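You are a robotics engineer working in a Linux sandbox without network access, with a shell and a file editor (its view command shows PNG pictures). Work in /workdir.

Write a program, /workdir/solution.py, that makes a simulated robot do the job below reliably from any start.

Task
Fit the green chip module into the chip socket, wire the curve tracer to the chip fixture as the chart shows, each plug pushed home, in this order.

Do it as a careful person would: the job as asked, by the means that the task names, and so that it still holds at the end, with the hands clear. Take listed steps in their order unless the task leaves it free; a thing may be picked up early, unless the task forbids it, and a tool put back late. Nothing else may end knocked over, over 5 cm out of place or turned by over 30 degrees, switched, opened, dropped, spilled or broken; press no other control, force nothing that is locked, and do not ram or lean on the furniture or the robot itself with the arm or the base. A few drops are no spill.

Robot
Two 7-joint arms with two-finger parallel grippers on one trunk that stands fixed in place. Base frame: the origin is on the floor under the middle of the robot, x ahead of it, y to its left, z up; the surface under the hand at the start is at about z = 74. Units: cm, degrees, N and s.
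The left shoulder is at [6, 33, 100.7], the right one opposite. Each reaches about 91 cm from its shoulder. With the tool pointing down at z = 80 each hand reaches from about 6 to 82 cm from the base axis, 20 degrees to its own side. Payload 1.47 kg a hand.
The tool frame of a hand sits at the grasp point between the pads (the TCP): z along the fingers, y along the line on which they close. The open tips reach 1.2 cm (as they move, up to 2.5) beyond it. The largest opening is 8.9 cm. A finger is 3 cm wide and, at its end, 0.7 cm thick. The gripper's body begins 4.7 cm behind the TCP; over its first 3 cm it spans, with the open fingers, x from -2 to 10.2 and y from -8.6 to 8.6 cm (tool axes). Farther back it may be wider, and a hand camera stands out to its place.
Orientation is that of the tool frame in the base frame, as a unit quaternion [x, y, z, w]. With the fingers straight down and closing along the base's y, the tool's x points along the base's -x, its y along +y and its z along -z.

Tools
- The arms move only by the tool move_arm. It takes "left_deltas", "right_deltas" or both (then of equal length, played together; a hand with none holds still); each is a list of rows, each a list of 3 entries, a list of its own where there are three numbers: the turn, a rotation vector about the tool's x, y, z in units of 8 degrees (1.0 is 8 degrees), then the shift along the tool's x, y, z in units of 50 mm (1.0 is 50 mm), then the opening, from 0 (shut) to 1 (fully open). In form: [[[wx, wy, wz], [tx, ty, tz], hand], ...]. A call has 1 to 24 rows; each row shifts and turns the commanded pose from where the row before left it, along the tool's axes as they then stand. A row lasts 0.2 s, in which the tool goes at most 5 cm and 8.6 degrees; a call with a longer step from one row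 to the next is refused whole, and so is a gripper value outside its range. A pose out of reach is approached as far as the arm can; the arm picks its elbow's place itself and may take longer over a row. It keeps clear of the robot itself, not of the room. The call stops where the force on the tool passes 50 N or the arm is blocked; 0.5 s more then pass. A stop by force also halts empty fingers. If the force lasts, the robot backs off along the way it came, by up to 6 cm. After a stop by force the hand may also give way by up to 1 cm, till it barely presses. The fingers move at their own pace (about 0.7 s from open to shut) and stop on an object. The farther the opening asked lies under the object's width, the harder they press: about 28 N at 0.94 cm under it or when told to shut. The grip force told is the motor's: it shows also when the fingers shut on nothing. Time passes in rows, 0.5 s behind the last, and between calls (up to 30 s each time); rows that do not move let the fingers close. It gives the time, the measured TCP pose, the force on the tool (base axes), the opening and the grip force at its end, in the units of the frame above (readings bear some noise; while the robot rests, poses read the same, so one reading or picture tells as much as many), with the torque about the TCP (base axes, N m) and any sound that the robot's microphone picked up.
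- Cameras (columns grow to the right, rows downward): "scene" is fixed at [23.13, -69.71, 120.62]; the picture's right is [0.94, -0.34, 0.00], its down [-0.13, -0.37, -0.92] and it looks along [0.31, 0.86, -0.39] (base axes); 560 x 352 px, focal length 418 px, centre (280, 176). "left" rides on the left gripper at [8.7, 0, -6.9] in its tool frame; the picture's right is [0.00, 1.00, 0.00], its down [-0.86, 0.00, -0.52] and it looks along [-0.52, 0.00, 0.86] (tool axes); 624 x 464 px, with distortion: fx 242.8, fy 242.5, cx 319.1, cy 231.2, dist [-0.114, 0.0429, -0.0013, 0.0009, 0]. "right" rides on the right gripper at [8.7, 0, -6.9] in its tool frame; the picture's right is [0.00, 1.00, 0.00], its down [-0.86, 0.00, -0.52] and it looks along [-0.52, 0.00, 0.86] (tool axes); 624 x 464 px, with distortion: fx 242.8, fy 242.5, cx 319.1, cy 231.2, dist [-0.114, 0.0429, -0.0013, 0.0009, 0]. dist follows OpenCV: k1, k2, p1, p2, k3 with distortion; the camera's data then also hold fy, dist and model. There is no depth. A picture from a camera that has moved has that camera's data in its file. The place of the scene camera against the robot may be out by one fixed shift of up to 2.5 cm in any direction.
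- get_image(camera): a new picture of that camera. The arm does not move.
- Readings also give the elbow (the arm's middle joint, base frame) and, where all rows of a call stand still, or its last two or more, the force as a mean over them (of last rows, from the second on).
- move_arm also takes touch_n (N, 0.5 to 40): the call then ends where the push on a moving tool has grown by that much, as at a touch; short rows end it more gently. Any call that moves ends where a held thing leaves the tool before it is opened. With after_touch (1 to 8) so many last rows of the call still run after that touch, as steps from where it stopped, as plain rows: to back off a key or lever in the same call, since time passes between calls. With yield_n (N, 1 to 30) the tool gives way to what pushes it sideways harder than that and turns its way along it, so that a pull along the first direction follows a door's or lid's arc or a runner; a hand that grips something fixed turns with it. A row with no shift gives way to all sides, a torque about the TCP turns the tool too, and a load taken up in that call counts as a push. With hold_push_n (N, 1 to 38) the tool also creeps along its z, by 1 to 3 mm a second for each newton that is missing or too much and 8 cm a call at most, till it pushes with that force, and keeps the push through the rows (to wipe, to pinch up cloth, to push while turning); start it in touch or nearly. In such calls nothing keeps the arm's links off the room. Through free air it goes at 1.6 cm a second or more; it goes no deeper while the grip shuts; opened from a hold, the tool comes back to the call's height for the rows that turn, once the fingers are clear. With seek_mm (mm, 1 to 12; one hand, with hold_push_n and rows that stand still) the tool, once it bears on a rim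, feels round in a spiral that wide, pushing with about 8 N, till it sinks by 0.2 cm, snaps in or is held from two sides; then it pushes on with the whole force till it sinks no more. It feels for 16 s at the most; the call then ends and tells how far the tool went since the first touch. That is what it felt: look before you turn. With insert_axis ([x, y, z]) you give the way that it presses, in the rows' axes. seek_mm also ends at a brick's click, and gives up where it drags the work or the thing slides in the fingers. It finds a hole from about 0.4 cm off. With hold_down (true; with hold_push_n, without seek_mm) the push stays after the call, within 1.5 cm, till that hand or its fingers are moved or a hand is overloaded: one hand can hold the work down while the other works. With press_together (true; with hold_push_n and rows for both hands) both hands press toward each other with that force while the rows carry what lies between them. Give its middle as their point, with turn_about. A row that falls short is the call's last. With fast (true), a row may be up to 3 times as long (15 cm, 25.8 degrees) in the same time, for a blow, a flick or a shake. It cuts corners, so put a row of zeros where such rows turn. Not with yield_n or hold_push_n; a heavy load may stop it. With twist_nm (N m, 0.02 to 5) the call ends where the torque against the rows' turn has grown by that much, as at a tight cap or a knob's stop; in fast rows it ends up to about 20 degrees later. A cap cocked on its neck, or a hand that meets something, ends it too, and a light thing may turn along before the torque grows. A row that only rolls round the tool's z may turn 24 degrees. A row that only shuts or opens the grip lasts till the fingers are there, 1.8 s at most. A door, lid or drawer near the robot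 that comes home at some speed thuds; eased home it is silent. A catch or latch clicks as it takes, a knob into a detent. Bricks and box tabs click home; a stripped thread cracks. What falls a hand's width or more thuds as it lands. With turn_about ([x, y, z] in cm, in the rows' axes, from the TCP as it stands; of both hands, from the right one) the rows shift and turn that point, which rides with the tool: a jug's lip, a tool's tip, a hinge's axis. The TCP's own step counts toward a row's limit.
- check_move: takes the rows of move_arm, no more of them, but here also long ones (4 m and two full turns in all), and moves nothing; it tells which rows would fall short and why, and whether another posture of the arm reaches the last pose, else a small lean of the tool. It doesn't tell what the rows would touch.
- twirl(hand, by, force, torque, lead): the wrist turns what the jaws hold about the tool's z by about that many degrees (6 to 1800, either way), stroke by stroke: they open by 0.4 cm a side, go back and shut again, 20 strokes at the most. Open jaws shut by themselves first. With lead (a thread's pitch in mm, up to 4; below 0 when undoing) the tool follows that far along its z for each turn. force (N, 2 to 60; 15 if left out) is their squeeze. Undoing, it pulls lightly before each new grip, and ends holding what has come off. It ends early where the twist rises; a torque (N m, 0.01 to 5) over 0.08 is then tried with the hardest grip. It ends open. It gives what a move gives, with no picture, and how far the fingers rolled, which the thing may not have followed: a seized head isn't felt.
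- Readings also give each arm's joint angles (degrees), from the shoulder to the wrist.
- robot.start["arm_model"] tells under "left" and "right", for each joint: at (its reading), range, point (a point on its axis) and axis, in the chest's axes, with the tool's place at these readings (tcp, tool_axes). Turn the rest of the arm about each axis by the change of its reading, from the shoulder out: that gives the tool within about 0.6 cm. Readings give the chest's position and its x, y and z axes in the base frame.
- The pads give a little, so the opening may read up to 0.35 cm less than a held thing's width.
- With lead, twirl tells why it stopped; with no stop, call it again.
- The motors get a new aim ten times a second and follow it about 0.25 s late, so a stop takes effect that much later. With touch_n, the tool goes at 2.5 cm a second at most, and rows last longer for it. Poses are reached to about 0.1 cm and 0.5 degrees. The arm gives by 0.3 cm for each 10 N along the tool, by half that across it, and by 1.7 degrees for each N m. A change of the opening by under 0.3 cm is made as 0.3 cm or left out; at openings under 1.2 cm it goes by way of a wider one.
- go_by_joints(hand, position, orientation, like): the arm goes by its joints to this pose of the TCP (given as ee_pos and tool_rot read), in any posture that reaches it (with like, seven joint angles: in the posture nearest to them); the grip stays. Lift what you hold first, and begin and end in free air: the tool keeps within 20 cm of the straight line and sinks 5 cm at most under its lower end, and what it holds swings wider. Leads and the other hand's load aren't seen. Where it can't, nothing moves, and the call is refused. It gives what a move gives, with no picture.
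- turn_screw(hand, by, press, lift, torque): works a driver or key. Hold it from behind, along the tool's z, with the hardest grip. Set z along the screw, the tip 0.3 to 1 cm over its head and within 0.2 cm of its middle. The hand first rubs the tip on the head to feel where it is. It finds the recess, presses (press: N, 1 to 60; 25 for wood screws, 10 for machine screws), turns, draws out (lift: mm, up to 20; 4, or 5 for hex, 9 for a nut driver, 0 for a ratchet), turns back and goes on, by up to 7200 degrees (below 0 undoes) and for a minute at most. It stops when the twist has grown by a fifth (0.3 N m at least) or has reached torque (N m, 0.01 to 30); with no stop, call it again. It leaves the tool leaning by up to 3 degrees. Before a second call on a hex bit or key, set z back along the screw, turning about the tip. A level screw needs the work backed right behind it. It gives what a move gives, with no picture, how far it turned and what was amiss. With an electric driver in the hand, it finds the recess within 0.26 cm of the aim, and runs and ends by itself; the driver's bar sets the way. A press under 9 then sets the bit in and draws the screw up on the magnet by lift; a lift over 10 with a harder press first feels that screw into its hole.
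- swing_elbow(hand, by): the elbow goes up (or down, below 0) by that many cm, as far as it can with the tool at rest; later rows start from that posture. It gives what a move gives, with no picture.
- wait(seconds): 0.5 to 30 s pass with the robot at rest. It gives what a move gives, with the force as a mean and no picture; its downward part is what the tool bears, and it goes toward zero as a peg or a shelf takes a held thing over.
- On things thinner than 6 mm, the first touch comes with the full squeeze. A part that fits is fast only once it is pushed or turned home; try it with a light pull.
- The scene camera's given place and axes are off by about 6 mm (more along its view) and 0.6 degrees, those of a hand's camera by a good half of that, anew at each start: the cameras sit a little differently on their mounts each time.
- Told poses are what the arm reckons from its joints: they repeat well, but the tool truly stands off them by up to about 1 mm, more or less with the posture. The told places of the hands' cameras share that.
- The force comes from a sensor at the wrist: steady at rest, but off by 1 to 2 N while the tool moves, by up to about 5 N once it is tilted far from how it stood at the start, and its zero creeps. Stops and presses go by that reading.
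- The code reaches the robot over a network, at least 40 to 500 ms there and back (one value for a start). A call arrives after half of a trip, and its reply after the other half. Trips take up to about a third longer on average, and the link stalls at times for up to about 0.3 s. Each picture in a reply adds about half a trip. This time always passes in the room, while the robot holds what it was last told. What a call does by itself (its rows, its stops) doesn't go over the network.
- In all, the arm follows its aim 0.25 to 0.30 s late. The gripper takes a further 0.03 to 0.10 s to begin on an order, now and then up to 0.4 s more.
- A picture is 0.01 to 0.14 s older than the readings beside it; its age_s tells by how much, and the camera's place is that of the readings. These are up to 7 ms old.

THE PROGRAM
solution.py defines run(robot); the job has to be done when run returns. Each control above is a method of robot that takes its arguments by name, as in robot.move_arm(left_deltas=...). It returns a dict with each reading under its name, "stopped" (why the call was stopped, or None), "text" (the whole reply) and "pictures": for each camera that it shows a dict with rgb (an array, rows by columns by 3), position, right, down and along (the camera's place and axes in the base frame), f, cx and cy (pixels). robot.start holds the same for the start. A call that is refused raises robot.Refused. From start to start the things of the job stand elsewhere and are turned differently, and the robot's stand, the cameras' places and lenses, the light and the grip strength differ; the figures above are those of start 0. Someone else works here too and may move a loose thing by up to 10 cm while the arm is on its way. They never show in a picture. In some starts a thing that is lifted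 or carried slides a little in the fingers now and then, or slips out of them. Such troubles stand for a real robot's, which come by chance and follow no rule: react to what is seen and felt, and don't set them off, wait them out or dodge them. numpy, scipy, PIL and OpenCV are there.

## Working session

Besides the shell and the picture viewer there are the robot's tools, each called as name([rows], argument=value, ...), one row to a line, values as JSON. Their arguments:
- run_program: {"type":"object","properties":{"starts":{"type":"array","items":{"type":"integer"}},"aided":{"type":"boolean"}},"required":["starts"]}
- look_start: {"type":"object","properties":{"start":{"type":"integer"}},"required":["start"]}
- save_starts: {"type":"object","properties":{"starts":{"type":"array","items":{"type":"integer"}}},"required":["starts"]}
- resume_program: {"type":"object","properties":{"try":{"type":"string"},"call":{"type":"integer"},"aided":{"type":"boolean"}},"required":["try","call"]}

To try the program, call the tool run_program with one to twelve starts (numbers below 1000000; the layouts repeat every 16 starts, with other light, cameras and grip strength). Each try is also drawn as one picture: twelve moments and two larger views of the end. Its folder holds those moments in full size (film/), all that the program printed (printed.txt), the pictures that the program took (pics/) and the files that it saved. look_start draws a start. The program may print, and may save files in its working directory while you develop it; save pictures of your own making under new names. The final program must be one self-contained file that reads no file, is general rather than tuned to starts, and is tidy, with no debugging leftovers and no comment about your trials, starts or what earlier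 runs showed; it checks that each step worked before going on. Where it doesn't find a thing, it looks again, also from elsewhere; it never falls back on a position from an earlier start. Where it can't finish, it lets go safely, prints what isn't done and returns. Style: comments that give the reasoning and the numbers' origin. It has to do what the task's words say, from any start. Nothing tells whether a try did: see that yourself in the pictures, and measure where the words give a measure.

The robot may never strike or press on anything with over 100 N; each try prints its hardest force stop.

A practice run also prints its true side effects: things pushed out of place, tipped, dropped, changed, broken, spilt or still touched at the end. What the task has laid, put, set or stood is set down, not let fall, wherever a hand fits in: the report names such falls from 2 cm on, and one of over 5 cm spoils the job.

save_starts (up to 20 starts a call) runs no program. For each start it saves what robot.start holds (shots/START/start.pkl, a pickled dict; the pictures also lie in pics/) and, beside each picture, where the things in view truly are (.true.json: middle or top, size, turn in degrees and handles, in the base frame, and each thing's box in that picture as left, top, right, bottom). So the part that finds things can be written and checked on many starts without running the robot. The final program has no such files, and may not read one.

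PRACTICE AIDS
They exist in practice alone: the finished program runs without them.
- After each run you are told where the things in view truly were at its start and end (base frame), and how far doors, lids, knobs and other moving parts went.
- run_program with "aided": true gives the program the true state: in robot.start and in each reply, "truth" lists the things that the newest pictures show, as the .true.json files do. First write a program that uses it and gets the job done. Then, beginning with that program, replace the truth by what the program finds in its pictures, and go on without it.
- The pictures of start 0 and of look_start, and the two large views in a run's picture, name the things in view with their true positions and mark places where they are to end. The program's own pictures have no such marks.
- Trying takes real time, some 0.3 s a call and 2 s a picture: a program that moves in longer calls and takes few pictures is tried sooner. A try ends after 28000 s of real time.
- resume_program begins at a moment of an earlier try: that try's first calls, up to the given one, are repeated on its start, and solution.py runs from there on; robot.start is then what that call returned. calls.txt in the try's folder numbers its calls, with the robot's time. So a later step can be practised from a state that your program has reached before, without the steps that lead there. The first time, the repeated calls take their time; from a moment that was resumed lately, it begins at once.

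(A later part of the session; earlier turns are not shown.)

```bash
cd /workdir; cat src/50_job.py | head -520
```

```text
# ---------------------------------------------------------------- the job
TRAVEL = 87.0  # TCP height at which the fingertips clear the boxes and the fitted module
GRIP_BACK = 0.6  # the TCP behind the barrel's middle: the pads then stop 0.6 short of the panel
PIN_TIP = 3.0  # the pin's tip ahead of the barrel's middle
PIN = 1.5
CORD = 49.0
STIFFNESS = 20.0  # N per cm of push asked, arm and pads together
TUG = 6.0  # N: more than a lead drags with, less than pulls a plug out or moves a box


class Grasp:
    """A way to take hold. `square` grasps are exact enough to fit the thing without setting it down."""

    def __init__(self, cost, position, angles, opening, square=False, along=0.0):
        self.cost, self.position, self.angles = cost, position, angles
        self.opening, self.square, self.along = opening, square, along
        self.twist = 0.0  # the hand's heading against the thing's


class Job:
    def __init__(self, robot):
        readings = dict(robot.start)
        self.hands = self.left, self.right = [Hand(robot, readings, n) for n in ("left", "right")]
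        self.boxes = self.tracer, self.fixture = make_boxes()
        self.wiring = None
        self.failed = []  # grasps that came to nothing, so that they are not simply repeated
        self.phantoms = []  # what looked like a plug from afar and was none

    # ------------------------------------------------------------ getting about
    def hand_at(self, box):
        return self.left if box is self.tracer else self.right

    def box_at(self, hand):
        return self.tracer if hand is self.left else self.fixture

    def other(self, hand):
        return self.right if hand is self.left else self.left

    def make_way(self, hand, position):
        """Moves the other hand 30 cm aside of where this one is going."""
        other = self.other(hand)
        lacking = 30 - hand.side * (position[1] - other.position[1])
        if lacking > 1:
            aside = at_height(other.position - [0, hand.side * lacking, 0], max(other.position[2], 95))
            other.move((at_height(other.position, aside[2]),), (aside,))

    def travel(self, hand, position, *angles, alone=True):
        """Up, across and down to a pose. True if the hand arrived."""
        if alone:
            self.make_way(hand, position)
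        height = max(TRAVEL, position[2])
        poses = [(at_height(hand.position, TRAVEL),)] if hand.position[2] < TRAVEL - 1 else []
        poses += [(at_height(position, height), *angles)]
        poses += [(position,)] if position[2] < height else []
        if hand.move(*poses):
            return True
        # Falling short without a stop means that this posture has run into a joint's end.
        return (not hand.readings["stopped"] and height > 94 and hand.unwind(position, *angles))

    def lookout_place(self, hand, offset=(0, 0)):
        return self.box_at(hand).point(offset[0] - 11, offset[1] + 8 * hand.side, 25.5)

    def lookout(self, hand, offset=(0, 0)):
        """A picture from 32 cm above the hand's half of the table in front of the boxes."""
        position = self.lookout_place(hand, offset)
        hand.opening = min(hand.opening, 2.2)
        if np.linalg.norm(hand.position - position) > 1.5 or abs(hand.angles[0]) > 3:
            self.travel(hand, position, 0)
        return hand.look()

    def limber(self, hand, *poses):
        """Changes the arm's posture, high up, unless it can follow these poses as it stands."""
        for like in (ELBOW_OUT, ELBOW_FORWARD):
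            if hand.reaches(*poses):
                return True
            note("limber", like[0], hand.readings[hand.name + "_joint angles"])
            self.travel(hand, self.lookout_place(hand), 0)
            hand.unwind(self.lookout_place(hand), 0, like=like)
        return hand.reaches(*poses)

    def table_view(self, view, height=AXIS):
        return TopView(view, self.boxes, at_height(view.origin + [8, 0, 0], height), (48, 64))

    def search(self, hand):
        """Pictures from ever more places, for as long as the caller wants another."""
        other = self.other(hand)
        for viewer, offset in ((hand, (0, 0)), (hand, (3, 17 * hand.side)), (hand, (-4, -18 * hand.side)),
                               (other, (0, 0)), (hand, (14, 19 * hand.side)), (hand, (-8, 8 * hand.side)),
                               (other, (3, 17 * other.side)), (other, (14, 19 * other.side))):
            yield self.lookout(viewer, offset)

    def clearance(self, position, angles, opening):
        """How far the gripper would stay from the boxes, the chart and the plugs in their jacks."""
        points = position + gripper_points(opening) @ tool(*angles).T
        gaps = [box.distance(points) for box in self.boxes]
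        # The chart's foot is 12.5 cm behind the tracer's face, and it leans away.
        gaps.append(12.0 + 0.5 * (points[:, 2] - TABLE) - self.tracer.local(points)[:, 0])
        module = np.abs(self.fixture.local(points) - [SOCKET_BACK, 0, 0]) - [2.2, 1.8, 10.2]
        gaps.append(module.max(1))
        for box in self.boxes:
            for index in box.plugged:
                column = np.abs(box.local(points) - [-2.3, box.offsets[index], 0])
                gaps.append((column - [2.3, 0.7, box.jack_height + 0.7]).max(1))
        return np.min(gaps)

    # ------------------------------------------------------------ first look
    def get_bearings(self):
        """Finds both boxes, calibrates both hand cameras on them and reads the chart."""
        for hand, y in ((self.right, -14.0), (self.left, 26.0)):
            hand.grip(0)
            hand.unwind([36.0, y, 96.0], 0, 35)
        faces = {box: self.locate(self.hand_at(box), box) for box in self.boxes}
        for x, y, z in ((-6, -8, 33), (-3, -16, 31), (-9, 0, 35), (0, -10, 29)):
            self.travel(self.right, self.fixture.point(x, y, z), 0, 45)
            self.wiring = read_chart(self.right.look(), faces[self.fixture], self.fixture)
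            if self.wiring:
                print("Chart:", ", ".join(f"{c} to jack {j + 1}" for c, j in self.wiring))
                return
        raise Stuck("the chart could not be read")

    def locate(self, hand, box):
        """Finds a box and calibrates the hand's camera. Returns a near view of the box's face."""
        start = hand.position
        for offset in ((0, 0, 0), (4, -12, 0), (4, 10, 0), (10, 0, -3), (-4, 0, 4)):
            if any(offset):
                self.travel(hand, start + offset, 0, 35)
            views, tip = [hand.look()], hand.position + hand.axes @ FINGERTIP
            box.pose = search_box(views[0], box)
            if box.pose is None:
                continue
            for x, y, z, pitch in ((-8.5, 0, 14, 35), (-7.5, 5 * hand.side, 13, 0), (-11, 8 * hand.side, 25.5, 0)):
                self.travel(hand, box.point(x, y, z), 0, pitch)
                views.append(hand.look())
            hand.fingers, tip_pixel = finger_outline(views)
            for view in views:
                hand.mask(view)
            miss = calibrate(views, box, tip, tip_pixel)
            note(box.name, box.pose, "mount", hand.mount[:3], np.degrees(hand.mount[3:]), "miss", miss)
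            if miss < 0.5 and len(find_rings(views[1], box)) == len(box.offsets):
                return views[1]
            hand.mount[:] = 0
        raise Stuck(f"the {box.name} was not found")

    # ------------------------------------------------------------ handling in general
    def choose(self, grasps):
        """The cheapest grasp that has room, or None."""
        def cost(grasp):
            return grasp.cost + 1.5 * sum(np.linalg.norm(grasp.position - old.position) < 0.6
                                          and abs(wrap(grasp.angles[0] - old.angles[0])) < 20
                                          for old in self.failed)

        for grasp in sorted(grasps, key=cost):
            if self.clearance(grasp.position, grasp.angles, grasp.opening) > 0.3:
                return grasp
        return None

    def take(self, hand, grasp, widths):
        """Goes down and shuts the fingers. True if they hold something of the expected width."""
        hand.opening = grasp.opening
        if self.travel(hand, grasp.position + 2.4 * UP, *grasp.angles):
            hand.shift(grasp.position + 1.6 * UP - hand.position)
            hand.shift(grasp.position - hand.position, speed=0.4, touch=4)
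        short = np.linalg.norm(hand.position - grasp.position)
        if short < 0.45:
            hand.grip(0)
            note("took", grasp.position, grasp.angles, "short %.2f width %.2f" % (short, hand.width))
            if widths[0] <= hand.width <= widths[1]:
                grasp.square &= hand.position[2] - grasp.position[2] < 0.2
                grasp.position = hand.position
                return True
            hand.grip(grasp.opening)
        self.failed.append(grasp)
        return False

    def set_down(self, hand, grasp, position, *angles):
        """Carries what the hand holds to a place on the table, low if there is room, and lets go.
        A cord that holds it back ends the way early. True if it got there."""
        low = grasp.position[2]
        for height in (low + 3.5, max(TRAVEL - 1, hand.position[2])):
            poses = (at_height(hand.position, height),), (at_height(position, height), *angles)
            if min(self.clearance(*pose, 1.2) for pose in hand.path(poses, 1.5)) > 0.25:
                break
        self.make_way(hand, position)
        arrived = hand.move(*poses, touch=TUG)
        while self.clearance(at_height(hand.position, low), hand.angles, grasp.opening) < 0.2:
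            if not hand.shift(-2 * heading(self.tracer.yaw), touch=TUG):
                break
        hand.shift((low + 1.2 - hand.position[2]) * UP)
        hand.shift((low - 0.1 - hand.position[2]) * UP, speed=0.4, touch=3)
        hand.grip(grasp.opening)
        return arrived

    def free_spot(self, top, pose, hand, beyond=-np.inf, anchor=None):
        """The nearest bare place for a plug, pointing outward: off the boxes and the table's edge,
        not shaded (see shaded()) and within its cord's length of the anchor."""
        poses = spread([*pose[:2], 90 * hand.side], np.arange(-30, 30.1, 1.2), [0])
        points = np.c_[poses[:, :2], np.full(len(poses), AXIS)]
        bulky = cv2.morphologyEx((1 - top.bare) * top.seen, cv2.MORPH_OPEN, disc(0.8 / top.patch.step))
        cost = np.linalg.norm(poses[:, :2] - pose[:2], axis=1)
        cost += 400 * (1 - top.means(top.bare, block(-3, 3.5, -2.3, 2.3, 0.2), poses))
        cost += 40 * (1 - top.means(top.bare, block(-6, 6, -4.5, 4.5, 0.4), poses))
        cost += 100 * top.means(bulky, block(-14, -4, -2, 2, 0.4), poses)  # plugs that its cord would cover
        cost += 100 * (np.min([box.distance(points) for box in self.boxes], 0) < 7.5)
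        cost += 100 * (np.abs(self.tracer.local(points)[:, 0] + 14) > 10)  # the table ends at -27
        cost += 40 * self.shaded(hand, points, beyond + 1.5)
        if anchor is not None:
            cost += 10 * np.maximum(np.linalg.norm(points - anchor, axis=1) - (CORD - 3), 0)
        return poses[np.argmin(cost)]

    def shaded(self, hand, points, beyond):
        """Whether cords may come to hang over these places. They hang inward of `beyond` (along
        the hand's box, outward) and have come down to the table within 18 cm of its face."""
        local = self.box_at(hand).local(points)
        return (hand.side * local[..., 1] < beyond) & (local[..., 0] > -18)

    def rake(self, hand, points):
        """Draws a thing away from a box with the shut fingers, by the first point they can reach."""
        for point in points:
            box = min(self.boxes, key=lambda b: b.distance(point))
            gap = box.distance(point)
            out = np.array([box.distance(point + 0.1 * axis) - gap for axis in np.eye(3)]) * [1, 1, 0]
            out /= np.linalg.norm(out) + 1e-9
            for roll in range(20, 46, 5):
                angles = (bearing(out) - 90 * hand.side, 0, -roll * hand.side)
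                # The lowest edge of the slanted fingertips comes down between box and thing.
                edge = at_height(point + out * (max(gap - 1.7, 1.5) - gap), TABLE + 0.08)
                position = edge - tool(*angles) @ [0, 0.7 * hand.side, finger_reach(0)]
                if gap > 0.6 and self.clearance(position, angles, 0) > 0.2:
                    note("rake", point, "gap", gap, angles)
                    hand.opening = 0
                    self.travel(hand, position + 2 * UP, *angles)
                    hand.shift(position - hand.position, touch=4)
                    hand.shift(out * (6.2 - box.distance(edge + UP)), speed=0.5, touch=12)
                    hand.shift(1.5 * UP - 0.5 * out)
                    return True
        return False

    # ------------------------------------------------------------ the chip module
    def chip_grasps(self, top, pose):
        clutter = 1 - top.bare
        cv2.fillConvexPoly(clutter, np.round(top.patch.cell(
            block(-2.2, 2.2, -1.6, 1.6, 9)[[0, 1, 3, 2]] @ turn("z", pose[2]).T[:2] + at_height(pose, 0)
        )).astype(np.int32), 0)
        for twist in range(0, 360, 15):
            yaw, askew = pose[2] + twist, twist % 90 != 0
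            width = np.abs(heading(twist)[:2]) @ CHIP[1::-1]
            opening = width + 1.2
            # The tips stay 0.8 above the module's foot, to clear the socket's rim (and any cord).
            position = at_height(pose, TABLE + 0.8 + finger_reach(width))
            touched = top.means(clutter, both_sides(-1.5, 1.5, width / 2 + 0.3, opening / 2 + 0.8),
                                [*pose[:2], yaw])[0]
            cost = (3 * askew + 0.5 * (twist % 180 != 0) + 4 * touched
                    + abs(wrap(-yaw, -10) - 80) / 150)
            yield Grasp(cost, position, (yaw, 0, 0), opening, not askew, twist)

    def hover(self, hand, pose, yaw, height, lift=0.0):
        """A fine top view of a thing from just above, where the fingers do not yet hide it."""
        self.travel(hand, at_height(pose, TRAVEL + lift) + lift / 4 * heading(yaw), yaw, 0, 0)
        return TopView(hand.look(), self.boxes, at_height(pose, height), (28, 28), 0.06)

    def chip_seated(self):
        """Looks down on the socket. True if the module sits in it, squarely and at full depth."""
        middle = self.fixture.point(SOCKET_BACK, 0, self.fixture.height + CHIP[2] / 2)
        self.travel(self.right, at_height(middle, 95), self.fixture.yaw)
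        view = self.right.look()
        top = TopView(view, [], at_height(middle, middle[2] + CHIP[2] / 2), (12, 12), 0.05)
        green, start = top.maps["green"], [*middle[:2], self.fixture.yaw]
        pose, score = top.fit([(green, border(CHIP[:2] / 2, -0.3, 0), 1.0),
                               (green, border(CHIP[:2] / 2, 0.3, 0.6), -1.0)],
                              spread(start, np.arange(-3, 4) * 0.2, [0]))
        note("chip seated?", score, pose - start)
        return score > 0.3 and np.hypot(*(pose - start)[:2]) < 0.5, view

    def fit_chip(self):
        hand, middle = self.right, TABLE + CHIP[2] / 2
        for _ in range(8):
            seated, view = self.chip_seated()
            if seated:
                return
            socket = find_socket(view, self.fixture)
            socket = self.fixture.point(SOCKET_BACK, 0, 0) if socket is None else at_height(socket, 0)
            for view in self.search(hand):
                wide = self.table_view(view, middle)
                pose = find_chip(wide)
                if pose is not None:
                    break
            else:
                raise Stuck("the chip module was not found")
            grasp = self.choose(self.chip_grasps(wide, pose))
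            yaw = grasp.angles[0] if grasp else -90
            self.limber(hand, (at_height(pose, TRAVEL), yaw), (at_height(pose, 77),), (at_height(pose, TRAVEL),),
                        (at_height(socket, TRAVEL), self.fixture.yaw - (grasp.along % 180 if grasp else 0)))
            top = self.hover(hand, pose, yaw, middle, 2)
            pose = find_chip(top)
            note("chip", pose, "socket", self.fixture.local(socket))
            if pose is None:
                continue
            grasp = self.choose(self.chip_grasps(top, pose))
            if grasp is None:
                self.rake(hand, [at_height(pose, middle)])
            elif not grasp.square:
                if self.take(hand, grasp, (2.3, 4.5)):
                    self.set_down(hand, grasp, self.free_spot(wide, pose, hand), -60)
            elif self.take(hand, grasp, np.array([-0.3, 0.15]) + grasp.opening - 1.2):
                self.seat_chip(hand, grasp, socket)
        raise Stuck("the chip module is not in its socket")

    def seat_chip(self, hand, grasp, socket):
        width = hand.width
        seat = at_height(socket, grasp.position[2] + self.fixture.height)
        yaw = self.fixture.yaw - grasp.along % 180
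        above = seat[2] + 2.0
        hand.move((at_height(hand.position, above),), (at_height(seat, above), yaw), speed=3)
        if abs(hand.width - width) > 0.3:
            return
        hand.move((seat + 1.3 * UP, yaw))
        hand.shift(seat + 0.9 * UP - hand.position)
        hand.shift(seat - 0.2 * UP - hand.position, speed=0.25, touch=3)
        note("chip touch", hand.position - seat)
        if hand.position[2] > seat[2] + 0.25:
            hand.hold(4, hold_push_n=8, seek_mm=5)
            note("chip seek", hand.position - seat)
        if hand.position[2] > seat[2] + 0.25:
            hand.shift(2 * UP)
            self.set_down(hand, grasp, grasp.position, *grasp.angles)
            return
        # Let go, then press it home with the shut fingertips on its top.
        hand.shift(max(hand.force[2], 0) / 33 * UP)
        hand.grip(grasp.opening)
        hand.shift(2.5 * UP)
        hand.grip(0)
        hand.shift(-2.5 * UP, speed=0.3, touch=4)
        hand.press(-UP, 30)
        note("chip pressed", hand.position - seat, hand.force)

    # ------------------------------------------------------------ the leads
    def clutter(self, top, colour, pose):
        """Maps of what is not this plug: cords and all, and things too thick to reach over."""
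        local = (top.patch.points - at_height(pose, 0)) @ turn("z", pose[2])
        own = (np.abs(local[..., 1]) < 0.85) & (np.abs(local[..., 0]) < 3.4)
        other = np.max([m * ~own if name in (colour, "black") else m for name, m in top.maps.items()], 0)
        other = cv2.morphologyEx((other > 0.55).astype(np.float32), cv2.MORPH_OPEN, np.ones((2, 2)))
        return other, cv2.morphologyEx(other, cv2.MORPH_OPEN, disc(0.8 / top.patch.step))

    def plug_grasps(self, hand, top, colour, pose):
        """All ways to pinch the plug: square on the barrel, awkwardly on it, or by its cord."""
        anything, thick = self.clutter(top, colour, pose)

        def covered(values, points, at=pose):
            return top.means(values, points, at)[0]

        def awkward(yaw):  # headings near the last joint's end stop, or a long way round
            turned = wrap(hand.side * yaw, -50)
            return 10.0 * (not -12 < turned < 285) + 0.3 * (turned > 200)

        for opening in (2.2, 1.8):
            edge = opening / 2 + 0.75
            if covered(anything, block(-2.2, 1.4, -edge, edge)) < 0.01:
                position = at_height(pose, AXIS + 2.05) - GRIP_BACK * heading(pose[2])
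                yield Grasp(2.2 - opening + awkward(pose[2]), position, (pose[2], 0, 0), opening, True)
            for back in (GRIP_BACK, -0.3, 1.4, -1.2, 2.0, -2.0):
                pads = block(-back - 1.6, -back + 1.6, -edge, edge)
                cords = covered(anything, pads)
                across = covered(anything, block(-back - 1.6, -back + 1.6, -0.5, 0.5))
                mess = 2 * cords + 25 * across + 40 * covered(thick, pads)
                for roll in (0, 6, -6, 12, -12):
                    # The lower tip stays just off the table, or off the cords that lie under it.
                    room = BARREL / 2 - (0.35 if cords > 0.01 else 0.1)
                    depth = room - (opening / 2 + 0.7) * abs(np.sin(np.radians(roll)))
                    for yaw in (pose[2], pose[2] + 180):
                        axes = tool(yaw, 0, roll)
                        position = (at_height(pose, AXIS) - back * heading(pose[2])
                                    - (finger_reach(opening) - max(depth, 0.15)) * axes[:, 2])
                        cost = (1.2 + mess + awkward(yaw) + 0.2 * abs(back - GRIP_BACK) + abs(roll) / 30
                                + 5 * max(0.15 - depth, 0) + 0.3 * (yaw != pose[2]) + 0.5 * (2.2 - opening))
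                        yield Grasp(cost, position, (yaw, 0, roll), opening, False, back)
        for count, spot in enumerate(follow_cord(top, colour, pose)[2:14], 5):
            anything, _ = self.clutter(top, colour, spot)
            if covered(anything, block(-1.8, 1.8, -1.7, 1.7), spot) < 0.01:
                position = at_height(spot, TABLE + 0.03 + finger_reach(1.8))
                for yaw in (spot[2], spot[2] + 180):
                    yield Grasp(2.6 + count / 20 + awkward(yaw), position, (yaw, 0, 0), 1.8, False, count)

    def loose_plugs(self, top, colour, hand):
        """The plugs of a colour that are this hand's to fit, the outermost first."""
        plugs = [pose for pose in find_plugs(top, colour)
                 if all(np.hypot(*(pose - old)[:2]) > 0.7 for old in self.phantoms)]
        if colour not in self.tracer.plugged.values():  # both ends are loose; they lie a cord apart
            plugs = [pose for pose in plugs if hand.side * (self.tracer.local(at_height(pose, 0))[1] + 17) > 0]
        return sorted(plugs, key=lambda pose: -hand.side * pose[1])

    def seek_plug(self, hand, colour):
        """A wide top view and the pose in it of the hand's plug of this colour."""
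        for view in self.search(hand):
            wide = self.table_view(view)
            for pose in self.loose_plugs(wide, colour, hand):
                return wide, pose
        raise Stuck(f"no loose {colour} plug was found")

    def pick_plug(self, hand, colour, pose, then=()):
        """Takes the plug by its barrel and returns the grasp. Where that can't be done it works the
        plug out of its corner, or tries to, and returns None. `then` are poses to be reached next."""
        hand.opening = 2.2
        yaw = pose[2] if -12 < wrap(hand.side * pose[2], -50) < 285 else pose[2] + 180
        above = at_height(pose, TRAVEL)
        self.limber(hand, (above, yaw), (at_height(pose, 76.6),), (above,), *then)
        top = self.hover(hand, pose, yaw, AXIS, 0)
        near = [p for p in find_plugs(top, colour) if np.hypot(*(p - pose)[:2]) < 2.5]
        note(colour, "wide", pose, "near", near)
        if not near:
            self.phantoms.append(pose)
            return None
        pose = near[0]
        grasp = self.choose(self.plug_grasps(hand, top, colour, pose))
        note("grasp", None if grasp is None else vars(grasp))
        point = at_height(pose, AXIS)
        cramped = min(box.distance(point) for box in self.boxes) < 5.5
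        if grasp is None or (cramped and grasp.cost > 2.6):
            points = [point - s * heading(pose[2]) for s in (0, 1.5, -1.5)]
            points += [at_height(spot, AXIS) for spot in follow_cord(top, colour, pose)[1:8]]
            if self.rake(hand, points) or grasp is None:
                return None
        if grasp.along > 3:
            # Drawn on by its cord, the plug slides to the free place where the cord was taken.
            if self.take(hand, grasp, (0, 0.6)):
                behind = grasp.position - point
                behind *= np.array([1, 1, 0]) * (grasp.along + 1) / np.hypot(*behind[:2])
                hand.shift(1.5 * UP, touch=TUG)
                while self.clearance(hand.position + behind, grasp.angles, 1.8) < 1 and behind @ behind < 900:
                    behind -= heading(self.fixture.yaw)
                hand.shift(behind, touch=TUG)
                hand.shift(-1.2 * UP, touch=3)
                hand.grip(1.8)
            return None
        grasp.twist = grasp.angles[0] - pose[2]
        return grasp if self.take(hand, grasp, (1.0, 1.35)) else None

    def lay_plug(self, hand, grasp, wide, colour, beyond):
        """Lays the held plug on a free place from where it can be taken squarely."""
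        anchors = [box.jack(i) for box in self.boxes for i, c in box.plugged.items() if c == colour]
        spot = self.free_spot(wide, grasp.position, hand, beyond, *anchors[:1])
        note("lay", colour, self.box_at(hand).local(at_height(spot, 74)), "beyond", beyond)
        return self.set_down(hand, grasp, at_height(spot, 0) - grasp.along * heading(spot[2]),
                             spot[2] + grasp.twist, 0, 0)

    def free_lead(self, hand, colour):
        """Draws the end of a lead that lies beside a box forward, out from under the box."""
        box = self.box_at(hand)
        for _ in range(4):
            wide, pose = self.seek_plug(hand, colour)
            grasp = self.pick_plug(hand, colour, pose)
            if grasp is None:
                continue
            goal = box.point(-11, hand.side * max(hand.side * box.local(grasp.position)[1], 22), 0)
            goal = at_height(goal, grasp.position[2] + 2)
            hand.shift(2 * UP, touch=TUG)
            for _ in range(3):
                if hand.shift(goal - hand.position, speed=0.4, touch=3):
                    break
                note("pinned", hand.force)
                hand.shift(1.2 * heading(box.yaw))
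                with self.tipped(box):
                    hand.shift(goal - hand.position, speed=0.4, touch=TUG)
                    note("drawn", hand.force, hand.position - goal)
            self.set_down(hand, grasp, hand.position, hand.angles[0], 0, 0)
            relocate_box(self.lookout(hand), box)
            return

    def free_leads(self):
        """A lead with a plug behind the line of the faces may run under a box, which pins it."""
        hand, box = self.right, self.fixture
        wide = self.table_view(self.lookout(hand, (3, -17)))
        for colour in COLOURS:
            if any(box.local(at_height(pose, 0))[0] > 0 for pose in self.loose_plugs(wide, colour, hand)):
                self.free_lead(hand, colour)

    @contextmanager
    def tipped(self, box):
        """Meanwhile the other hand tips the box back onto its rear feet, by about 8 degrees."""
        hand, ahead = self.other(self.hand_at(box)), heading(box.yaw)
        start = box.point(-3.0, 4 * hand.side, box.height + 0.4)  # the fingertips 1.8 below the edge
        hand.opening = 0
        self.limber(hand, (at_height(start, TRAVEL), box.yaw), (start,), (start + 3 * ahead,))
        self.travel(hand, start, box.yaw, alone=False)
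        hand.shift(2.2 * ahead, speed=0.2, touch=2)
        # The top edge swings back and up. Going a little steeper, the fingers' friction helps to lift.
        swing = 1.1 * ahead + 1.4 * UP
        hand.shift(swing, speed=0.25, touch=20)
        note("tipped", box.local(hand.position), hand.force)
        try:
            yield
        finally:
            hand.shift(-swing, speed=0.2)
            hand.shift(-1.5 * ahead)
            self.travel(hand, self.lookout_place(hand), 0, alone=False)

    def brace(self, box, index):
        """The other hand holds the box down, from the rear of its top and leaning away.

        Farther than 11 cm from the jack's line, the box would only swing round the fingertips.
        """
        hand = self.other(self.hand_at(box))
        across = hand.side * min(hand.side * box.offsets[index] + 11, box.length / 2 - 1.3)
        angles = (box.yaw, 0, -38 * hand.side)
        place = box.point(box.depth - 2.2, across, box.height + 1.5) - tool(*angles)[:, 2] * finger_reach(0)
        hand.opening = 0
        if (self.limber(hand, (place + 6 * UP, *angles), (place - 2 * UP,))
                and self.travel(hand, place + 5 * UP, *angles, alone=False)):
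            hand.shift(place - hand.position)
            hand.shift(-2 * UP, speed=0.3, touch=4)
            hand.press(-UP, 32)
        note("braced", box.local(hand.position), hand.force)

    def shade_limit(self, box, index, pose):
        """How far outward a cord will hang once the plug at this pose has been taken to this jack.
        Carried inward, a cord doubles back about half way."""
        side = self.hand_at(box).side
        jack, plug = side * box.offsets[index], side * box.local(at_height(pose, 0))[1]
        return max(jack, (jack + plug) / 2) + 4.5
```

```bash
cd /workdir; sed -n 520,700p src/50_job.py; cat src/40_hand.py
```

```text
    def in_the_way(self, box, index, colour, plugs):
        """The colours of those loose plugs that the cord of this one would come to hang over."""
        if colour not in plugs:
            return []
        limit = self.shade_limit(box, index, plugs[colour])
        return [other for other, pose in plugs.items()
                if other != colour and self.shaded(self.hand_at(box), at_height(pose, 0), limit)]

    def survey(self, box):
        """A wide top view and the poses of the plugs, by colour, that are still to go into a box."""
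        hand = self.hand_at(box)
        wide = self.table_view(self.lookout(hand))
        return wide, {colour: pose for colour in COLOURS if colour not in box.plugged.values()
                      for pose in self.loose_plugs(wide, colour, hand)[:1]}

    def wire_box(self, box, jacks, in_order):
        """Fills the jacks, {colour: index}, after moving aside the plugs that cords would cover."""
        hand, moves, given_up = self.hand_at(box), 0, []
        while todo := [c for c, index in jacks.items() if index not in box.plugged and c not in given_up]:
            wide, plugs = self.survey(box)
            covered = {colour: self.in_the_way(box, jacks[colour], colour, plugs) for colour in todo}
            colour = todo[0] if in_order else min(todo, key=lambda c: len(covered[c]) + 9 * (c not in plugs))
            note("next", colour, covered)
            if covered[colour] and moves < 4:
                moves, other = moves + 1, covered[colour][0]
                before = todo[:todo.index(other)] if in_order and other in todo else [colour]
                beyond = max(self.shade_limit(box, jacks[c], plugs[c]) for c in before if c in plugs)
                grasp = self.pick_plug(hand, other, plugs[other])
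                if grasp is not None:
                    self.lay_plug(hand, grasp, wide, other, beyond)
                continue
            try:
                self.connect(box, jacks[colour], colour)
            except Stuck as trouble:
                print("Trouble:", trouble)
                given_up.append(colour)
            moves, self.phantoms, self.failed = 0, [], []

    def jack_angles(self, hand, box, index):
        """The hand is upright at a jack. Near the end of the arm's reach, which is 73 cm from the
        shoulder at that height, it leans toward the shoulder, round the plug's axis."""
        shoulder = np.array([6.0, 33.0 * hand.side])
        stretch = np.linalg.norm(box.jack(index)[:2] - shoulder)
        crowded = hand.side * box.offsets[index] < -4  # the bracing hand would be close
        return box.yaw, 0, -hand.side * np.clip(3 * (stretch - 70), 10 * crowded, 20)

    def sighting(self, hand, box, index, aside=5):
        """Where the hand looks at a jack from: a little aside, so that the fingers don't hide it."""
        return box.point(-7.5, box.offsets[index] + aside * hand.side, 12.5)

    def connect(self, box, index, colour):
        """Puts a plug of this colour into a jack."""
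        hand, tugs = self.hand_at(box), 0
        for _ in range(12):
            wide, pose = self.seek_plug(hand, colour)
            angles = self.jack_angles(hand, box, index)
            home = box.jack(index) + tool(*angles) @ [1.0, 0, -2.05]
            grasp = self.pick_plug(hand, colour, pose, [(self.sighting(hand, box, index), box.yaw),
                                                        (home - 5 * heading(box.yaw), *angles), (home,)])
            if grasp is None:
                continue
            if grasp.square:
                self.make_way(hand, box.jack(index))
                sighting = self.sighting(hand, box, index)
                if not hand.move((at_height(hand.position, sighting[2]),), (sighting, box.yaw), touch=TUG):
                    tugs += hand.width > 0.8
                    note("carry stopped", hand.force, hand.width)
                elif self.insert(hand, grasp, box, index):
                    box.plugged[index] = colour
                    if self.inspect(box, index):
                        return
                    continue
            if hand.width > 0.8:
                beyond = max([hand.side * box.offsets[i] + 4.5 for i in box.plugged], default=-np.inf)
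                self.lay_plug(hand, grasp, wide, colour, beyond)
            if tugs == 2:
                tugs = 0
                self.free_lead(self.right, colour)
        raise Stuck(f"the {colour} plug would not go into the {box.name}")

    def insert(self, hand, grasp, box, index):
        """Brings the held plug from the sighting place into its jack. True if it snapped home."""
        tip = np.array([-GRIP_BACK - PIN_TIP, 0, grasp.position[2] - AXIS])

        def to(depth):
            """The shift that brings the pin's tip on the jack's axis, this far past the panel."""
            return box.jack(index) + depth * heading(box.yaw) - hand.position - hand.axes @ tip

        def depth():
            return -to(0) @ heading(box.yaw)

        # The box may have been nudged since it was last seen.
        before = box.pose.copy()
        found = relocate_box(hand.look(), box)
        if not found and hand.move((self.sighting(hand, box, index, -4),), touch=TUG):
            found = relocate_box(hand.look(), box)
        note("sighted", found, box.pose - before)
        if not 1.0 < hand.width < 1.35:
            return False
        ahead, angles = heading(box.yaw), self.jack_angles(hand, box, index)
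        ready = box.jack(index) - 2.4 * ahead - tool(*angles) @ tip
        if not hand.move((ready + 4 * UP, *angles), (ready,), speed=2):
            return False
        # Short steps, all forward, take up the joints' play and leave the aim within a millimetre.
        for stand_off in (-1.4, -0.6):
            hand.shift(to(stand_off))
        note("aim error", to(depth()))
        hand.shift(to(0.55), speed=0.2, touch=4)
        note("touch at %.2f" % depth(), to(depth()), hand.force)
        if depth() < 0.35:
            hand.hold(4, hold_push_n=8, seek_mm=5, insert_axis=[-1, 0, 0])
            note("seek to %.2f" % depth(), to(depth()))
        home, braced, step = hand.heard("snap"), False, 0.6
        # Deeper than the pin is long without a snap, the box is sliding away.
        deepest, hardest = PIN + 0.15, 26
        while not home and depth() > 0.3:
            if depth() > deepest or -hand.force @ ahead > hardest:
                if braced:
                    break
                note("sliding", depth(), hand.force)
                self.brace(box, index)
                braced, deepest, hardest = True, depth() + 1.0, 42
            if not hand.shift(step * ahead, speed=0.13):
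                break
            home, step = hand.heard("snap"), 0.25
        note("home", home, "depth %.2f force %.1f" % (depth(), -hand.force @ ahead), to(depth()))
        hand.shift(min(hand.force @ ahead, 0) / STIFFNESS * ahead)
        if not home:
            # A plug that went home unheard resists being drawn back.
            home = not hand.shift(-(depth() + 2.4) * ahead, speed=0.2, touch=9) and depth() > 1.0
            hand.shift(home * (hand.force @ ahead) / STIFFNESS * ahead)
        if home:
            hand.grip(2.2)
        if braced:
            helper = self.other(hand)
            helper.shift(6 * UP)
            self.travel(helper, self.lookout_place(helper), 0, alone=False)
        return home

    def inspect(self, box, index):
        """Looks at a plug in its jack. If it is not there, the jack counts as free again."""
        hand = self.hand_at(box)
        for aside in (4, -4):
            self.travel(hand, self.sighting(hand, box, index, aside) + [1.5, 0, 0.5], box.yaw)
            view, before = hand.look(), box.pose.copy()
            relocate_box(view, box)
            out = plug_in_jack(view, box, index, box.plugged[index])
            note("inspect", box.name, index, out, box.pose - before)
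            if out is not None:
                return True
        del box.plugged[index]
        return False

    def wire(self):
        """The tracer's ends come first: that gives each lead the slack to lay its other end aside.
        The connections are then completed in the order of the chart."""
        self.free_leads()
        self.wire_box(self.tracer, {c: COLOURS.index(c) for c in COLOURS[::-1]}, in_order=False)
        self.wire_box(self.fixture, dict(self.wiring), in_order=True)
        for hand in self.hands:
            self.lookout(hand)


def run(robot):
    job = Job(robot)
    try:
        job.get_bearings()
        job.fit_chip()
        job.wire()
        print("Done.", job.tracer.plugged, job.fixture.plugged)
    except Stuck as trouble:
        print("Not finished:", trouble)
# ---------------------------------------------------------------- a hand
FULL_OPENING = 8.89
# Two postures for a heading of 0. With the elbow out the last joint has room on the arm's own
# side; with the elbow forward the first joint has room to reach across.
ELBOW_OUT = [86.0, -51.0, -59.0, 138.5, -43.0, 78.0, -129.0]
ELBOW_FORWARD = [30.0, 15.0, 0.0, 105.0, 0.0, 65.0, -150.0]


class Stuck(Exception):
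    """A step could not be done."""


def finger_reach(opening):
    """How far the tips stand beyond the TCP; they swing back as they open."""
    return float(np.interp(opening, [2.6, 4.0, 6.0, FULL_OPENING], [2.48, 2.39, 2.08, 1.2]))


def gripper_points(opening):
    """Points on the gripper's outline in the tool frame, measured on side views of it."""
    tip, pad = finger_reach(opening), opening / 2
    knuckle = np.array([5.2 + 0.42 * opening, -3.65 - 0.3 * opening])
    points = [(x, pad + y, z) for x in (-1.5, 0, 1.5)
              for y, z in ((0, tip), (0.7, tip), (1.35, tip - 1), (1.35, -1))]
    points += [(x, y, z) for x in (-0.8, 0.8) for y, z in np.linspace([pad + 1.35, -1.2], knuckle, 6)]
    points += [(x, y, -4.7) for x in (-2.3, 2.6) for y in (0, 2.6, 5.2)]  # the body
    points += [(-3.1, 5.2, -9), (3.3, 5.2, -9), (-5.7, 1.8, -7.8)]
    points += [(7.0, 2.2, -7.7), (9.6, 2.2, -6.0), (10.8, 2.2, -8.0)]  # the camera
    points = np.array(points)
    return np.r_[points, points * [1, -1, 1]]


class Hand:
    """One arm with its gripper and camera. A pose is (position, yaw, pitch, roll), see tool()."""

    def __init__(self, robot, readings, name):
        self.robot, self.readings, self.name = robot, readings, name
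        self.side = 1 if name == "left" else -1
        self.opening = min(self.width, FULL_OPENING)
        self.mount = np.zeros(6)
        self.fingers = None  # where the shut fingers are in the picture

    @property
    def position(self):
        return np.array(self.readings[self.name + "_ee_pos"], float)

    @property
    def axes(self):
        return Rotation.from_quat(self.readings[self.name + "_tool_rot"]).as_matrix()

    @property
    def force(self):
        return np.array(self.readings[self.name + "_contact_force"], float)

    @property
    def width(self):
        return self.readings[self.name + "_gripper_width"]

    @property
    def last_joint(self):
        return self.readings[self.name + "_joint angles"][6]

    @property
    def angles(self):
        """Yaw, pitch and roll. The last joint reads about -150 at a yaw of 0, and counts turns."""
        yaw, roll, pitch = Rotation.from_matrix(self.axes @ DOWN).as_euler("ZXY", degrees=True)
        return np.array([self.side * wrap(self.side * yaw, self.last_joint + 150 - 180), -pitch, roll])

    def path(self, poses, speed=4.5, swing=7.0):
        """(position, angles) from here through the poses, at most `speed` cm and `swing` degrees
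        apart. A pose without angles keeps those before it. Turns keep off the last joint's stop."""
        path = [np.r_[self.position, self.angles]]
        for position, *angles in poses:
            if angles:
                angles = [self.side * wrap(self.side * angles[0], -50), *angles[1:], 0, 0][:3]
            goal = np.r_[position, angles or path[-1][3:]]
            change = goal - path[-1]
            count = np.ceil(max(np.linalg.norm(change[:3]) / speed, np.linalg.norm(change[3:]) / swing, 1))
            path += list(np.linspace(path[-1], goal, int(count) + 1)[1:])
        return [(pose[:3], pose[3:]) for pose in path]

    def rows(self, poses, *steps):
        path = [(position, tool(*angles)) for position, angles in self.path(poses, *steps)]
        return [[(Rotation.from_matrix(axes.T @ next_axes).as_rotvec(degrees=True) / 8).tolist(),
                 (axes.T @ (there - here) / 5).tolist(), self.opening / FULL_OPENING]
                for (here, axes), (there, next_axes) in zip(path, path[1:])]

    def reaches(self, *poses):
        rows = self.rows(poses, 40, 40)[:24]
        return "fall short" not in self.robot.check_move(**{self.name + "_deltas": rows})["text"]

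    def play(self, rows, **options):
        """Runs rows, 24 to a call. False if the robot stopped them."""
        for first in range(0, len(rows), 24):
            part = {self.name + "_deltas": rows[first:first + 24]}
            self.readings.update(self.robot.move_arm(**part, **options))
            if self.readings["stopped"]:
                return False
        return True

    def move(self, *poses, speed=4.5, touch=None):
        """Goes through the poses, stopping at a push of `touch` newtons. True if it arrived."""
        options = {} if touch is None else {"touch_n": touch}
        return (self.play(self.rows(poses, speed), **options)
                and "out of reach" not in self.readings["text"])

    def shift(self, by, speed=4.5, touch=None):
        """Moves by this much without turning. It adds to whatever the arm is pushing with."""
        return self.move((self.position + by,), speed=speed, touch=touch)

    def press(self, direction, force):
        """From a touch, pushes on until about this force. The arm gives some 0.3 cm for 10 N."""
        for _ in range(5):
            lacking = force + self.force @ direction
            if lacking < 4 or not self.shift(min(lacking / 60, 0.5) * direction, speed=0.25):
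                break

    def hold(self, rows=1, **options):
        return self.play([[[0, 0, 0], [0, 0, 0], self.opening / FULL_OPENING]] * rows, **options)

    def grip(self, opening):
        self.opening = opening
        self.hold()

    def unwind(self, position, *angles, like=ELBOW_OUT):
        """Goes to a pose in free air by the joints, into a chosen posture. True if it could."""
        try:
            self.readings.update(self.robot.go_by_joints(
                hand=self.name, position=[float(v) for v in position], like=like,
                orientation=Rotation.from_matrix(tool(*angles)).as_quat().tolist()))
        except self.robot.Refused:
            return False
        return True

    def heard(self, sound):
        return sound in self.readings["text"].partition("heard:")[2]

    def look(self):
        view = View(self.robot.get_image(camera=self.name)["pictures"][self.name], self.mount)
        if self.fingers is not None:
            self.mask(view)
        return view

    def mask(self, view):
        # At the fingers a centimetre is 22 pixels; below row 385 come the knuckles and the body.
        wider = np.ones((7, 7 + 2 * round(12 * self.width)), np.uint8)
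        view.clear = 1 - cv2.dilate(self.fingers, wider).astype(np.float32)
        view.clear[385:] = 0
```

```bash
cd /workdir; cat src/10_geometry.py src/20_boxes.py
```

```text
from contextlib import contextmanager

import cv2
import numpy as np
from scipy.optimize import least_squares, linear_sum_assignment
from scipy.spatial.transform import Rotation

# ---------------------------------------------------------------- geometry
UP = np.array([0.0, 0.0, 1.0])
DOWN = np.diag([-1.0, 1.0, -1.0])  # tool axes: fingers down, closing along y
TABLE = 74.0


def turn(axis, degrees):
    return Rotation.from_euler(axis, degrees, degrees=True).as_matrix()


def tool(yaw, pitch=0.0, roll=0.0):
    """Tool axes for a heading. The heading is where the tool's -x points, as does a held pin.

    Pitch swings the fingers toward the heading, roll swings them to its left.
    """
    return turn("z", yaw) @ turn("x", roll) @ turn("y", -pitch) @ DOWN


def heading(yaw):
    return turn("z", yaw)[:, 0]


def bearing(vector):
    return float(np.degrees(np.arctan2(vector[1], vector[0])))


def wrap(degrees, low=-180.0):
    return (degrees - low) % 360.0 + low


def at_height(point, z):
    return np.array([point[0], point[1], z], float)


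def disc(diameter):
    size = int(round(diameter)) | 1
    return cv2.getStructuringElement(cv2.MORPH_ELLIPSE, (size, size))


def peak(score):
    """Column and row of a map's maximum, refined by a parabola, and its value."""
    row, col = np.unravel_index(np.argmax(score), score.shape)

    def refine(line, i):
        if not 0 < i < len(line) - 1:
            return float(i)
        a, b, c = line[i - 1:i + 2]
        return i + 0.5 * (a - c) / min(a - 2 * b + c, -1e-9)

    return refine(score[row], col), refine(score[:, col], row), float(score[row, col])


class View:
    """A hand camera's picture with its pose. `mount` (shift, turn) corrects the told pose."""

    def __init__(self, picture, mount):
        self.rgb, self.mount = picture["rgb"], mount
        self.told_origin = np.array(picture["position"], float)
        self.told_axes = np.array([picture[k] for k in ("right", "down", "along")], float).T
        self.focal = np.array([picture["f"], picture.get("fy", picture["f"])])
        self.centre = np.array([picture["cx"], picture["cy"]])
        self.dist = np.array(picture.get("dist", [0.0] * 5), float)
        self.clear = np.ones(self.rgb.shape[:2], np.float32)  # 0 where the gripper is in the way
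        # The table is white and fills most of a picture, so it gives the white balance.
        pixels = self.rgb[:260:3, ::3].reshape(-1, 3).astype(np.float32)
        pale = pixels[pixels.min(1) >= np.percentile(pixels.min(1), 70)]
        self.image = self.rgb.astype(np.float32) / np.median(pale, axis=0)

    @property
    def origin(self):
        return self.told_origin + self.told_axes @ self.mount[:3]

    @property
    def axes(self):
        return self.told_axes @ Rotation.from_rotvec(self.mount[3:]).as_matrix()

    def project(self, points):
        local = (np.asarray(points) - self.origin) @ self.axes
        depth = np.maximum(local[..., 2], 1e-3)
        x, y = np.clip(local[..., 0] / depth, -3, 3), np.clip(local[..., 1] / depth, -3, 3)
        k1, k2, p1, p2, k3 = self.dist
        r2 = x * x + y * y
        radial = 1 + r2 * (k1 + r2 * (k2 + r2 * k3))
        bent = [x * radial + 2 * p1 * x * y + p2 * (r2 + 2 * x * x),
                y * radial + 2 * p2 * x * y + p1 * (r2 + 2 * y * y)]
        return np.stack(bent, -1) * self.focal + self.centre

    def sample(self, points, image=None):
        """Colours (or values of `image`) at a 2D array of points; 0 outside the picture."""
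        pixels = self.project(points).astype(np.float32)
        return cv2.remap(self.image if image is None else image, pixels, None, cv2.INTER_LINEAR)

    def sees(self, points):
        return self.sample(points, self.clear) > 0.99


class Patch:
    """A grid of points on a plane, for looking at that plane head-on in centimetres."""

    def __init__(self, middle, across, down, width, height, step):
        self.across, self.down, self.step = np.asarray(across, float), np.asarray(down, float), step
        self.half = np.array([round(width / 2 / step), round(height / 2 / step)])
        self.middle = np.asarray(middle, float)
        self.u, self.v = np.meshgrid(*[np.arange(-n, n + 1) * step for n in self.half])
        self.points = self.middle + self.u[..., None] * self.across + self.v[..., None] * self.down

    def point(self, col, row):
        u, v = (np.array([col, row]) - self.half) * self.step
        return self.middle + u * self.across + v * self.down

    def cell(self, points):
        offset = np.asarray(points) - self.middle
        return np.stack([offset @ self.across, offset @ self.down], -1) / self.step + self.half


def level_patch(middle, width, height, step, yaw=0.0):
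    return Patch(middle, heading(yaw), heading(yaw + 90), width, height, step)


# ---------------------------------------------------------------- colours
HUES = {"red": 1.0, "yellow": 48.0, "green": 135.0, "blue": 222.0}  # after white balance
COLOURS = ("red", "yellow", "green", "blue", "black")  # the tracer's jacks, left to right


def colour_maps(image, shade=1.0):
    """For each lead colour a map that runs from 0 (not it) to 1 (fully it).

    The plastics are about 0.6 to 0.8 saturated and black reflects a quarter of what the table
    does, so 0.5 falls about where a blurred edge truly lies. `shade` is the local white level.
    """
    hue, saturation, value = cv2.split(cv2.cvtColor(np.ascontiguousarray(image, np.float32),
                                                    cv2.COLOR_RGB2HSV))
    level = value / shade
    strength = np.clip((saturation - 0.1) / 0.48, 0, 1) * np.clip((level - 0.12) / 0.14, 0, 1)
    maps = {name: strength * np.clip((30 - np.abs(wrap(hue - centre))) / 12, 0, 1)
            for name, centre in HUES.items()}
    maps["black"] = np.clip((0.78 - level) / 0.5, 0, 1) * np.clip((0.5 - saturation) / 0.2, 0, 1)
    return maps


# ---------------------------------------------------------------- the two boxes
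RING = 0.88  # outer radius of the ring round a jack


class Box:
    """An instrument with a row of jacks on its front. Its frame starts on the table under the
    middle of that face; x runs into the box, y to the left."""

    def __init__(self, name, jacks, pitch, jack_height, size, ring_colours=None):
        self.name, self.ring_colours = name, ring_colours
        self.offsets = ((jacks - 1) / 2 - np.arange(jacks)) * pitch
        self.jack_height = jack_height
        self.depth, self.length, self.height = size
        self.pose = None  # x, y, yaw
        self.plugged = {}  # jack index -> colour of the plug in it

    @property
    def yaw(self):
        return self.pose[2]

    def point(self, x, y, z):
        local = np.stack(np.broadcast_arrays(x, y, z), -1).astype(float)
        return local @ turn("z", self.yaw).T + at_height(self.pose, TABLE)

    def local(self, points):
        return (np.asarray(points) - at_height(self.pose, TABLE)) @ turn("z", self.yaw)

    def jack(self, index):
        return self.point(0.0, self.offsets[index], self.jack_height)

    def distance(self, points):
        reach = np.array([self.depth, self.length, self.height]) / 2
        outside = np.abs(self.local(points) - reach * [1, 0, 1]) - reach
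        return np.linalg.norm(np.maximum(outside, 0), axis=-1) + np.minimum(outside.max(-1), 0)

    def ring_image(self, image, index):
        """A map in which this jack's ring is bright and the panel round it dark."""
        if self.ring_colours is None:
            return image.min(-1)
        return -image.min(-1)


def search_box(view, box):
    """The pose of the box's row of rings in a picture that faces it, or None."""
    grid = level_patch([62.0, 8.0, TABLE + box.jack_height], 60, 110, 0.2)
    circle = [np.array([0, np.cos(a), np.sin(a)]) for a in np.arange(6) * np.pi / 3]
    on = np.array([view.sample(grid.points + 0.6 * c) for c in circle])
    off = np.array([view.sample(grid.points + 1.2 * c) for c in circle])
    seen = view.sees(grid.points)
    if box.ring_colours is None:
        ring = np.sort(on.min(-1), 0)[1] - np.sort(off.min(-1), 0)[-2]
        scores = [np.clip(ring / 0.25, 0, 1) * seen] * len(box.offsets)
    else:
        ring = np.sort(off.min(-1), 0)[1] - np.sort(on.min(-1), 0)[-2]
        tint = colour_maps(on.mean(0), np.maximum(off.mean((0, -1)), 0.2))
        scores = [np.clip(ring / 0.12, 0, 1) * np.clip(2 * tint[c], 0, 1) * seen
                  for c in box.ring_colours]
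    scores = [cv2.GaussianBlur(cv2.dilate(s.astype(np.float32), disc(3)), (0, 0), 0.8)
              for s in scores]
    best = (0.0, None)
    for yaw in np.arange(-25, 25.1, 1.0):
        total = 0
        for score, offset in zip(scores, box.offsets):
            shift = heading(yaw + 90)[:2] * offset / grid.step
            total = total + cv2.warpAffine(score, np.c_[np.eye(2), -shift], score.shape[::-1])
        col, row, value = peak(total / len(scores))
        if value > best[0]:
            best = (value, np.array([*grid.point(col, row)[:2], yaw]))
    return best[1] if best[0] > 0.45 else None


def find_rings(view, box, reach=0.7):
    """[(jack index, pixel)] of the free rings seen within `reach` of where they are expected."""
    step = 0.04
    across = heading(box.yaw + 90)
    template = Patch([0, 0, 0], across, UP, 2.5, 2.5, step)
    radius = np.hypot(template.u, template.v)
    inner, outer = (radius > 0.42) & (radius < RING), (radius >= RING) & (radius < 1.25)
    kernel = (inner / inner.sum() - outer / outer.sum()).astype(np.float32)
    found = []
    for index in set(range(len(box.offsets))) - set(box.plugged):
        patch = Patch(box.jack(index), across, UP, 2.5 + 2 * reach, 2.5 + 2 * reach, step)
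        image = box.ring_image(view.sample(patch.points), index)
        response = cv2.matchTemplate(image, kernel, cv2.TM_CCORR)
        col, row, contrast = peak(response)
        if not (0.5 < col < response.shape[1] - 1.5 and 0.5 < row < response.shape[0] - 1.5):
            continue
        window = np.s_[round(row):round(row) + len(kernel), round(col):round(col) + len(kernel)]
        used = inner | outer
        likeness = np.corrcoef(image[window][used], inner[used])[0, 1] if contrast > 0.05 else 0
        if likeness > 0.7 and view.sees(patch.points)[window][radius < 1.1].all():
            centre = patch.point(col + template.half[0], row + template.half[1])
            found.append((index, view.project(centre)))
    return found


def ring_errors(view, box, rings):
    """How far the rings lie from where the box's pose puts them, in units of 0.3 pixels."""
    indices, pixels = zip(*rings)
    return (view.project(box.jack(list(indices))) - pixels).ravel() / 0.3


def relocate_box(view, box):
    """Brings the box's pose up to date from a picture. True if the rings in it agreed."""
    before = box.pose.copy()
    for reach in (0.6, 1.5):
        rings = find_rings(view, box, reach)
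        if not rings:
            continue

        def errors(pose):
            box.pose = pose
            # The old pose only steadies what few rings leave open, the yaw above all.
            return np.r_[ring_errors(view, box, rings), (pose - before) / [1.0, 1.0, 0.7]]

        fit = least_squares(errors, before, loss="soft_l1", f_scale=2.0)
        box.pose = fit.x
        if np.percentile(np.abs(fit.fun[:-3]), 75) < 6:
            return True
        box.pose = before
    return False


# ---------------------------------------------------------------- camera calibration
FINGERTIP = np.array([1.5, 0.0, 2.22])  # the shut fingers' edge nearest the camera, tool frame


def finger_outline(views):
    """Mask and tip pixel of the shut fingers: what stays black while the background changes."""
    light = np.max([v.image.mean(-1) for v in views], 0)
    _, labels = cv2.connectedComponents((light < 0.42).astype(np.uint8), connectivity=4)
    mask = labels == labels[330, round(views[0].centre[0])]
    mask = cv2.morphologyEx(mask.astype(np.uint8), cv2.MORPH_OPEN, np.ones((9, 15), np.uint8))
    top = np.flatnonzero(mask.any(1))[0]
    middle = round(np.flatnonzero(mask[top + 8]).mean())

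    def edge(profile):
        """Where a profile that starts on the finger has risen half way to the background."""
        half = (profile[:3].mean() + np.median(profile[-5:])) / 2
        i = np.argmax(profile > half)
        return i - (profile[i] - half) / (profile[i] - profile[i - 1])

    across = light[top + 4:top + 14].mean(0)
    beside = np.r_[middle - 9:middle - 4, middle + 5:middle + 10]  # the pads leave a notch between
    column = middle + (edge(across[middle:middle + 22]) - edge(across[middle:middle - 22:-1])) / 2
    row = top + 8 - edge(light[top + 8:top - 10:-1][:, beside].mean(1))
    return mask, np.array([column, row])


def calibrate(views, box, tip_point, tip_pixel):
    """Fits the camera's mount and the box's pose to the rings in several pictures.

    The rings from different places fix how the camera is turned; the fingertip (`tip_point`, as
    it stood in the first picture) and the rings' height fix where it sits. The priors are the
    stated spread of the mounts, 0.35 cm and 0.35 degrees. Returns the median miss in pixels.
    """
    mount = views[0].mount
    for reach in (1.0, 0.5):
        seen = [(v, find_rings(v, box, reach)) for v in views]
        seen = [(v, rings) for v, rings in seen if len(rings) >= 2]
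        if len(seen) < 2:
            return np.inf

        def errors(x):
            mount[:], box.pose = x[:6], x[6:9]
            parts = []
            for (view, rings), slack in zip(seen, x[9:].reshape(-1, 3)):
                # The arm truly stands up to 0.1 cm off its reading, differently in each pose.
                view.mount = mount + np.r_[slack, 0, 0, 0]
                parts.append(ring_errors(view, box, rings))
                view.mount = mount
            return np.concatenate(parts + [(views[0].project(tip_point) - tip_pixel) / 0.5,
                                           x[:3] / 0.35, x[3:6] / np.radians(0.35), x[9:] / 0.03])

        fit = least_squares(errors, np.r_[mount, box.pose, np.zeros(3 * len(seen))],
                            loss="soft_l1", f_scale=2.0, x_scale="jac")
        errors(fit.x)
    return 0.3 * np.median(np.abs(fit.fun[:2 * sum(len(rings) for _, rings in seen)]))


def make_boxes():
    """Measured on the equipment: jack count, pitch and height; depth, length and height."""
    return (Box("curve tracer", 5, 4.2, 4.13, (10.3, 23.8, 7.8), COLOURS),
            Box("chip fixture", 8, 3.3, 4.29, (10.2, 27.5, 8.2)))
```

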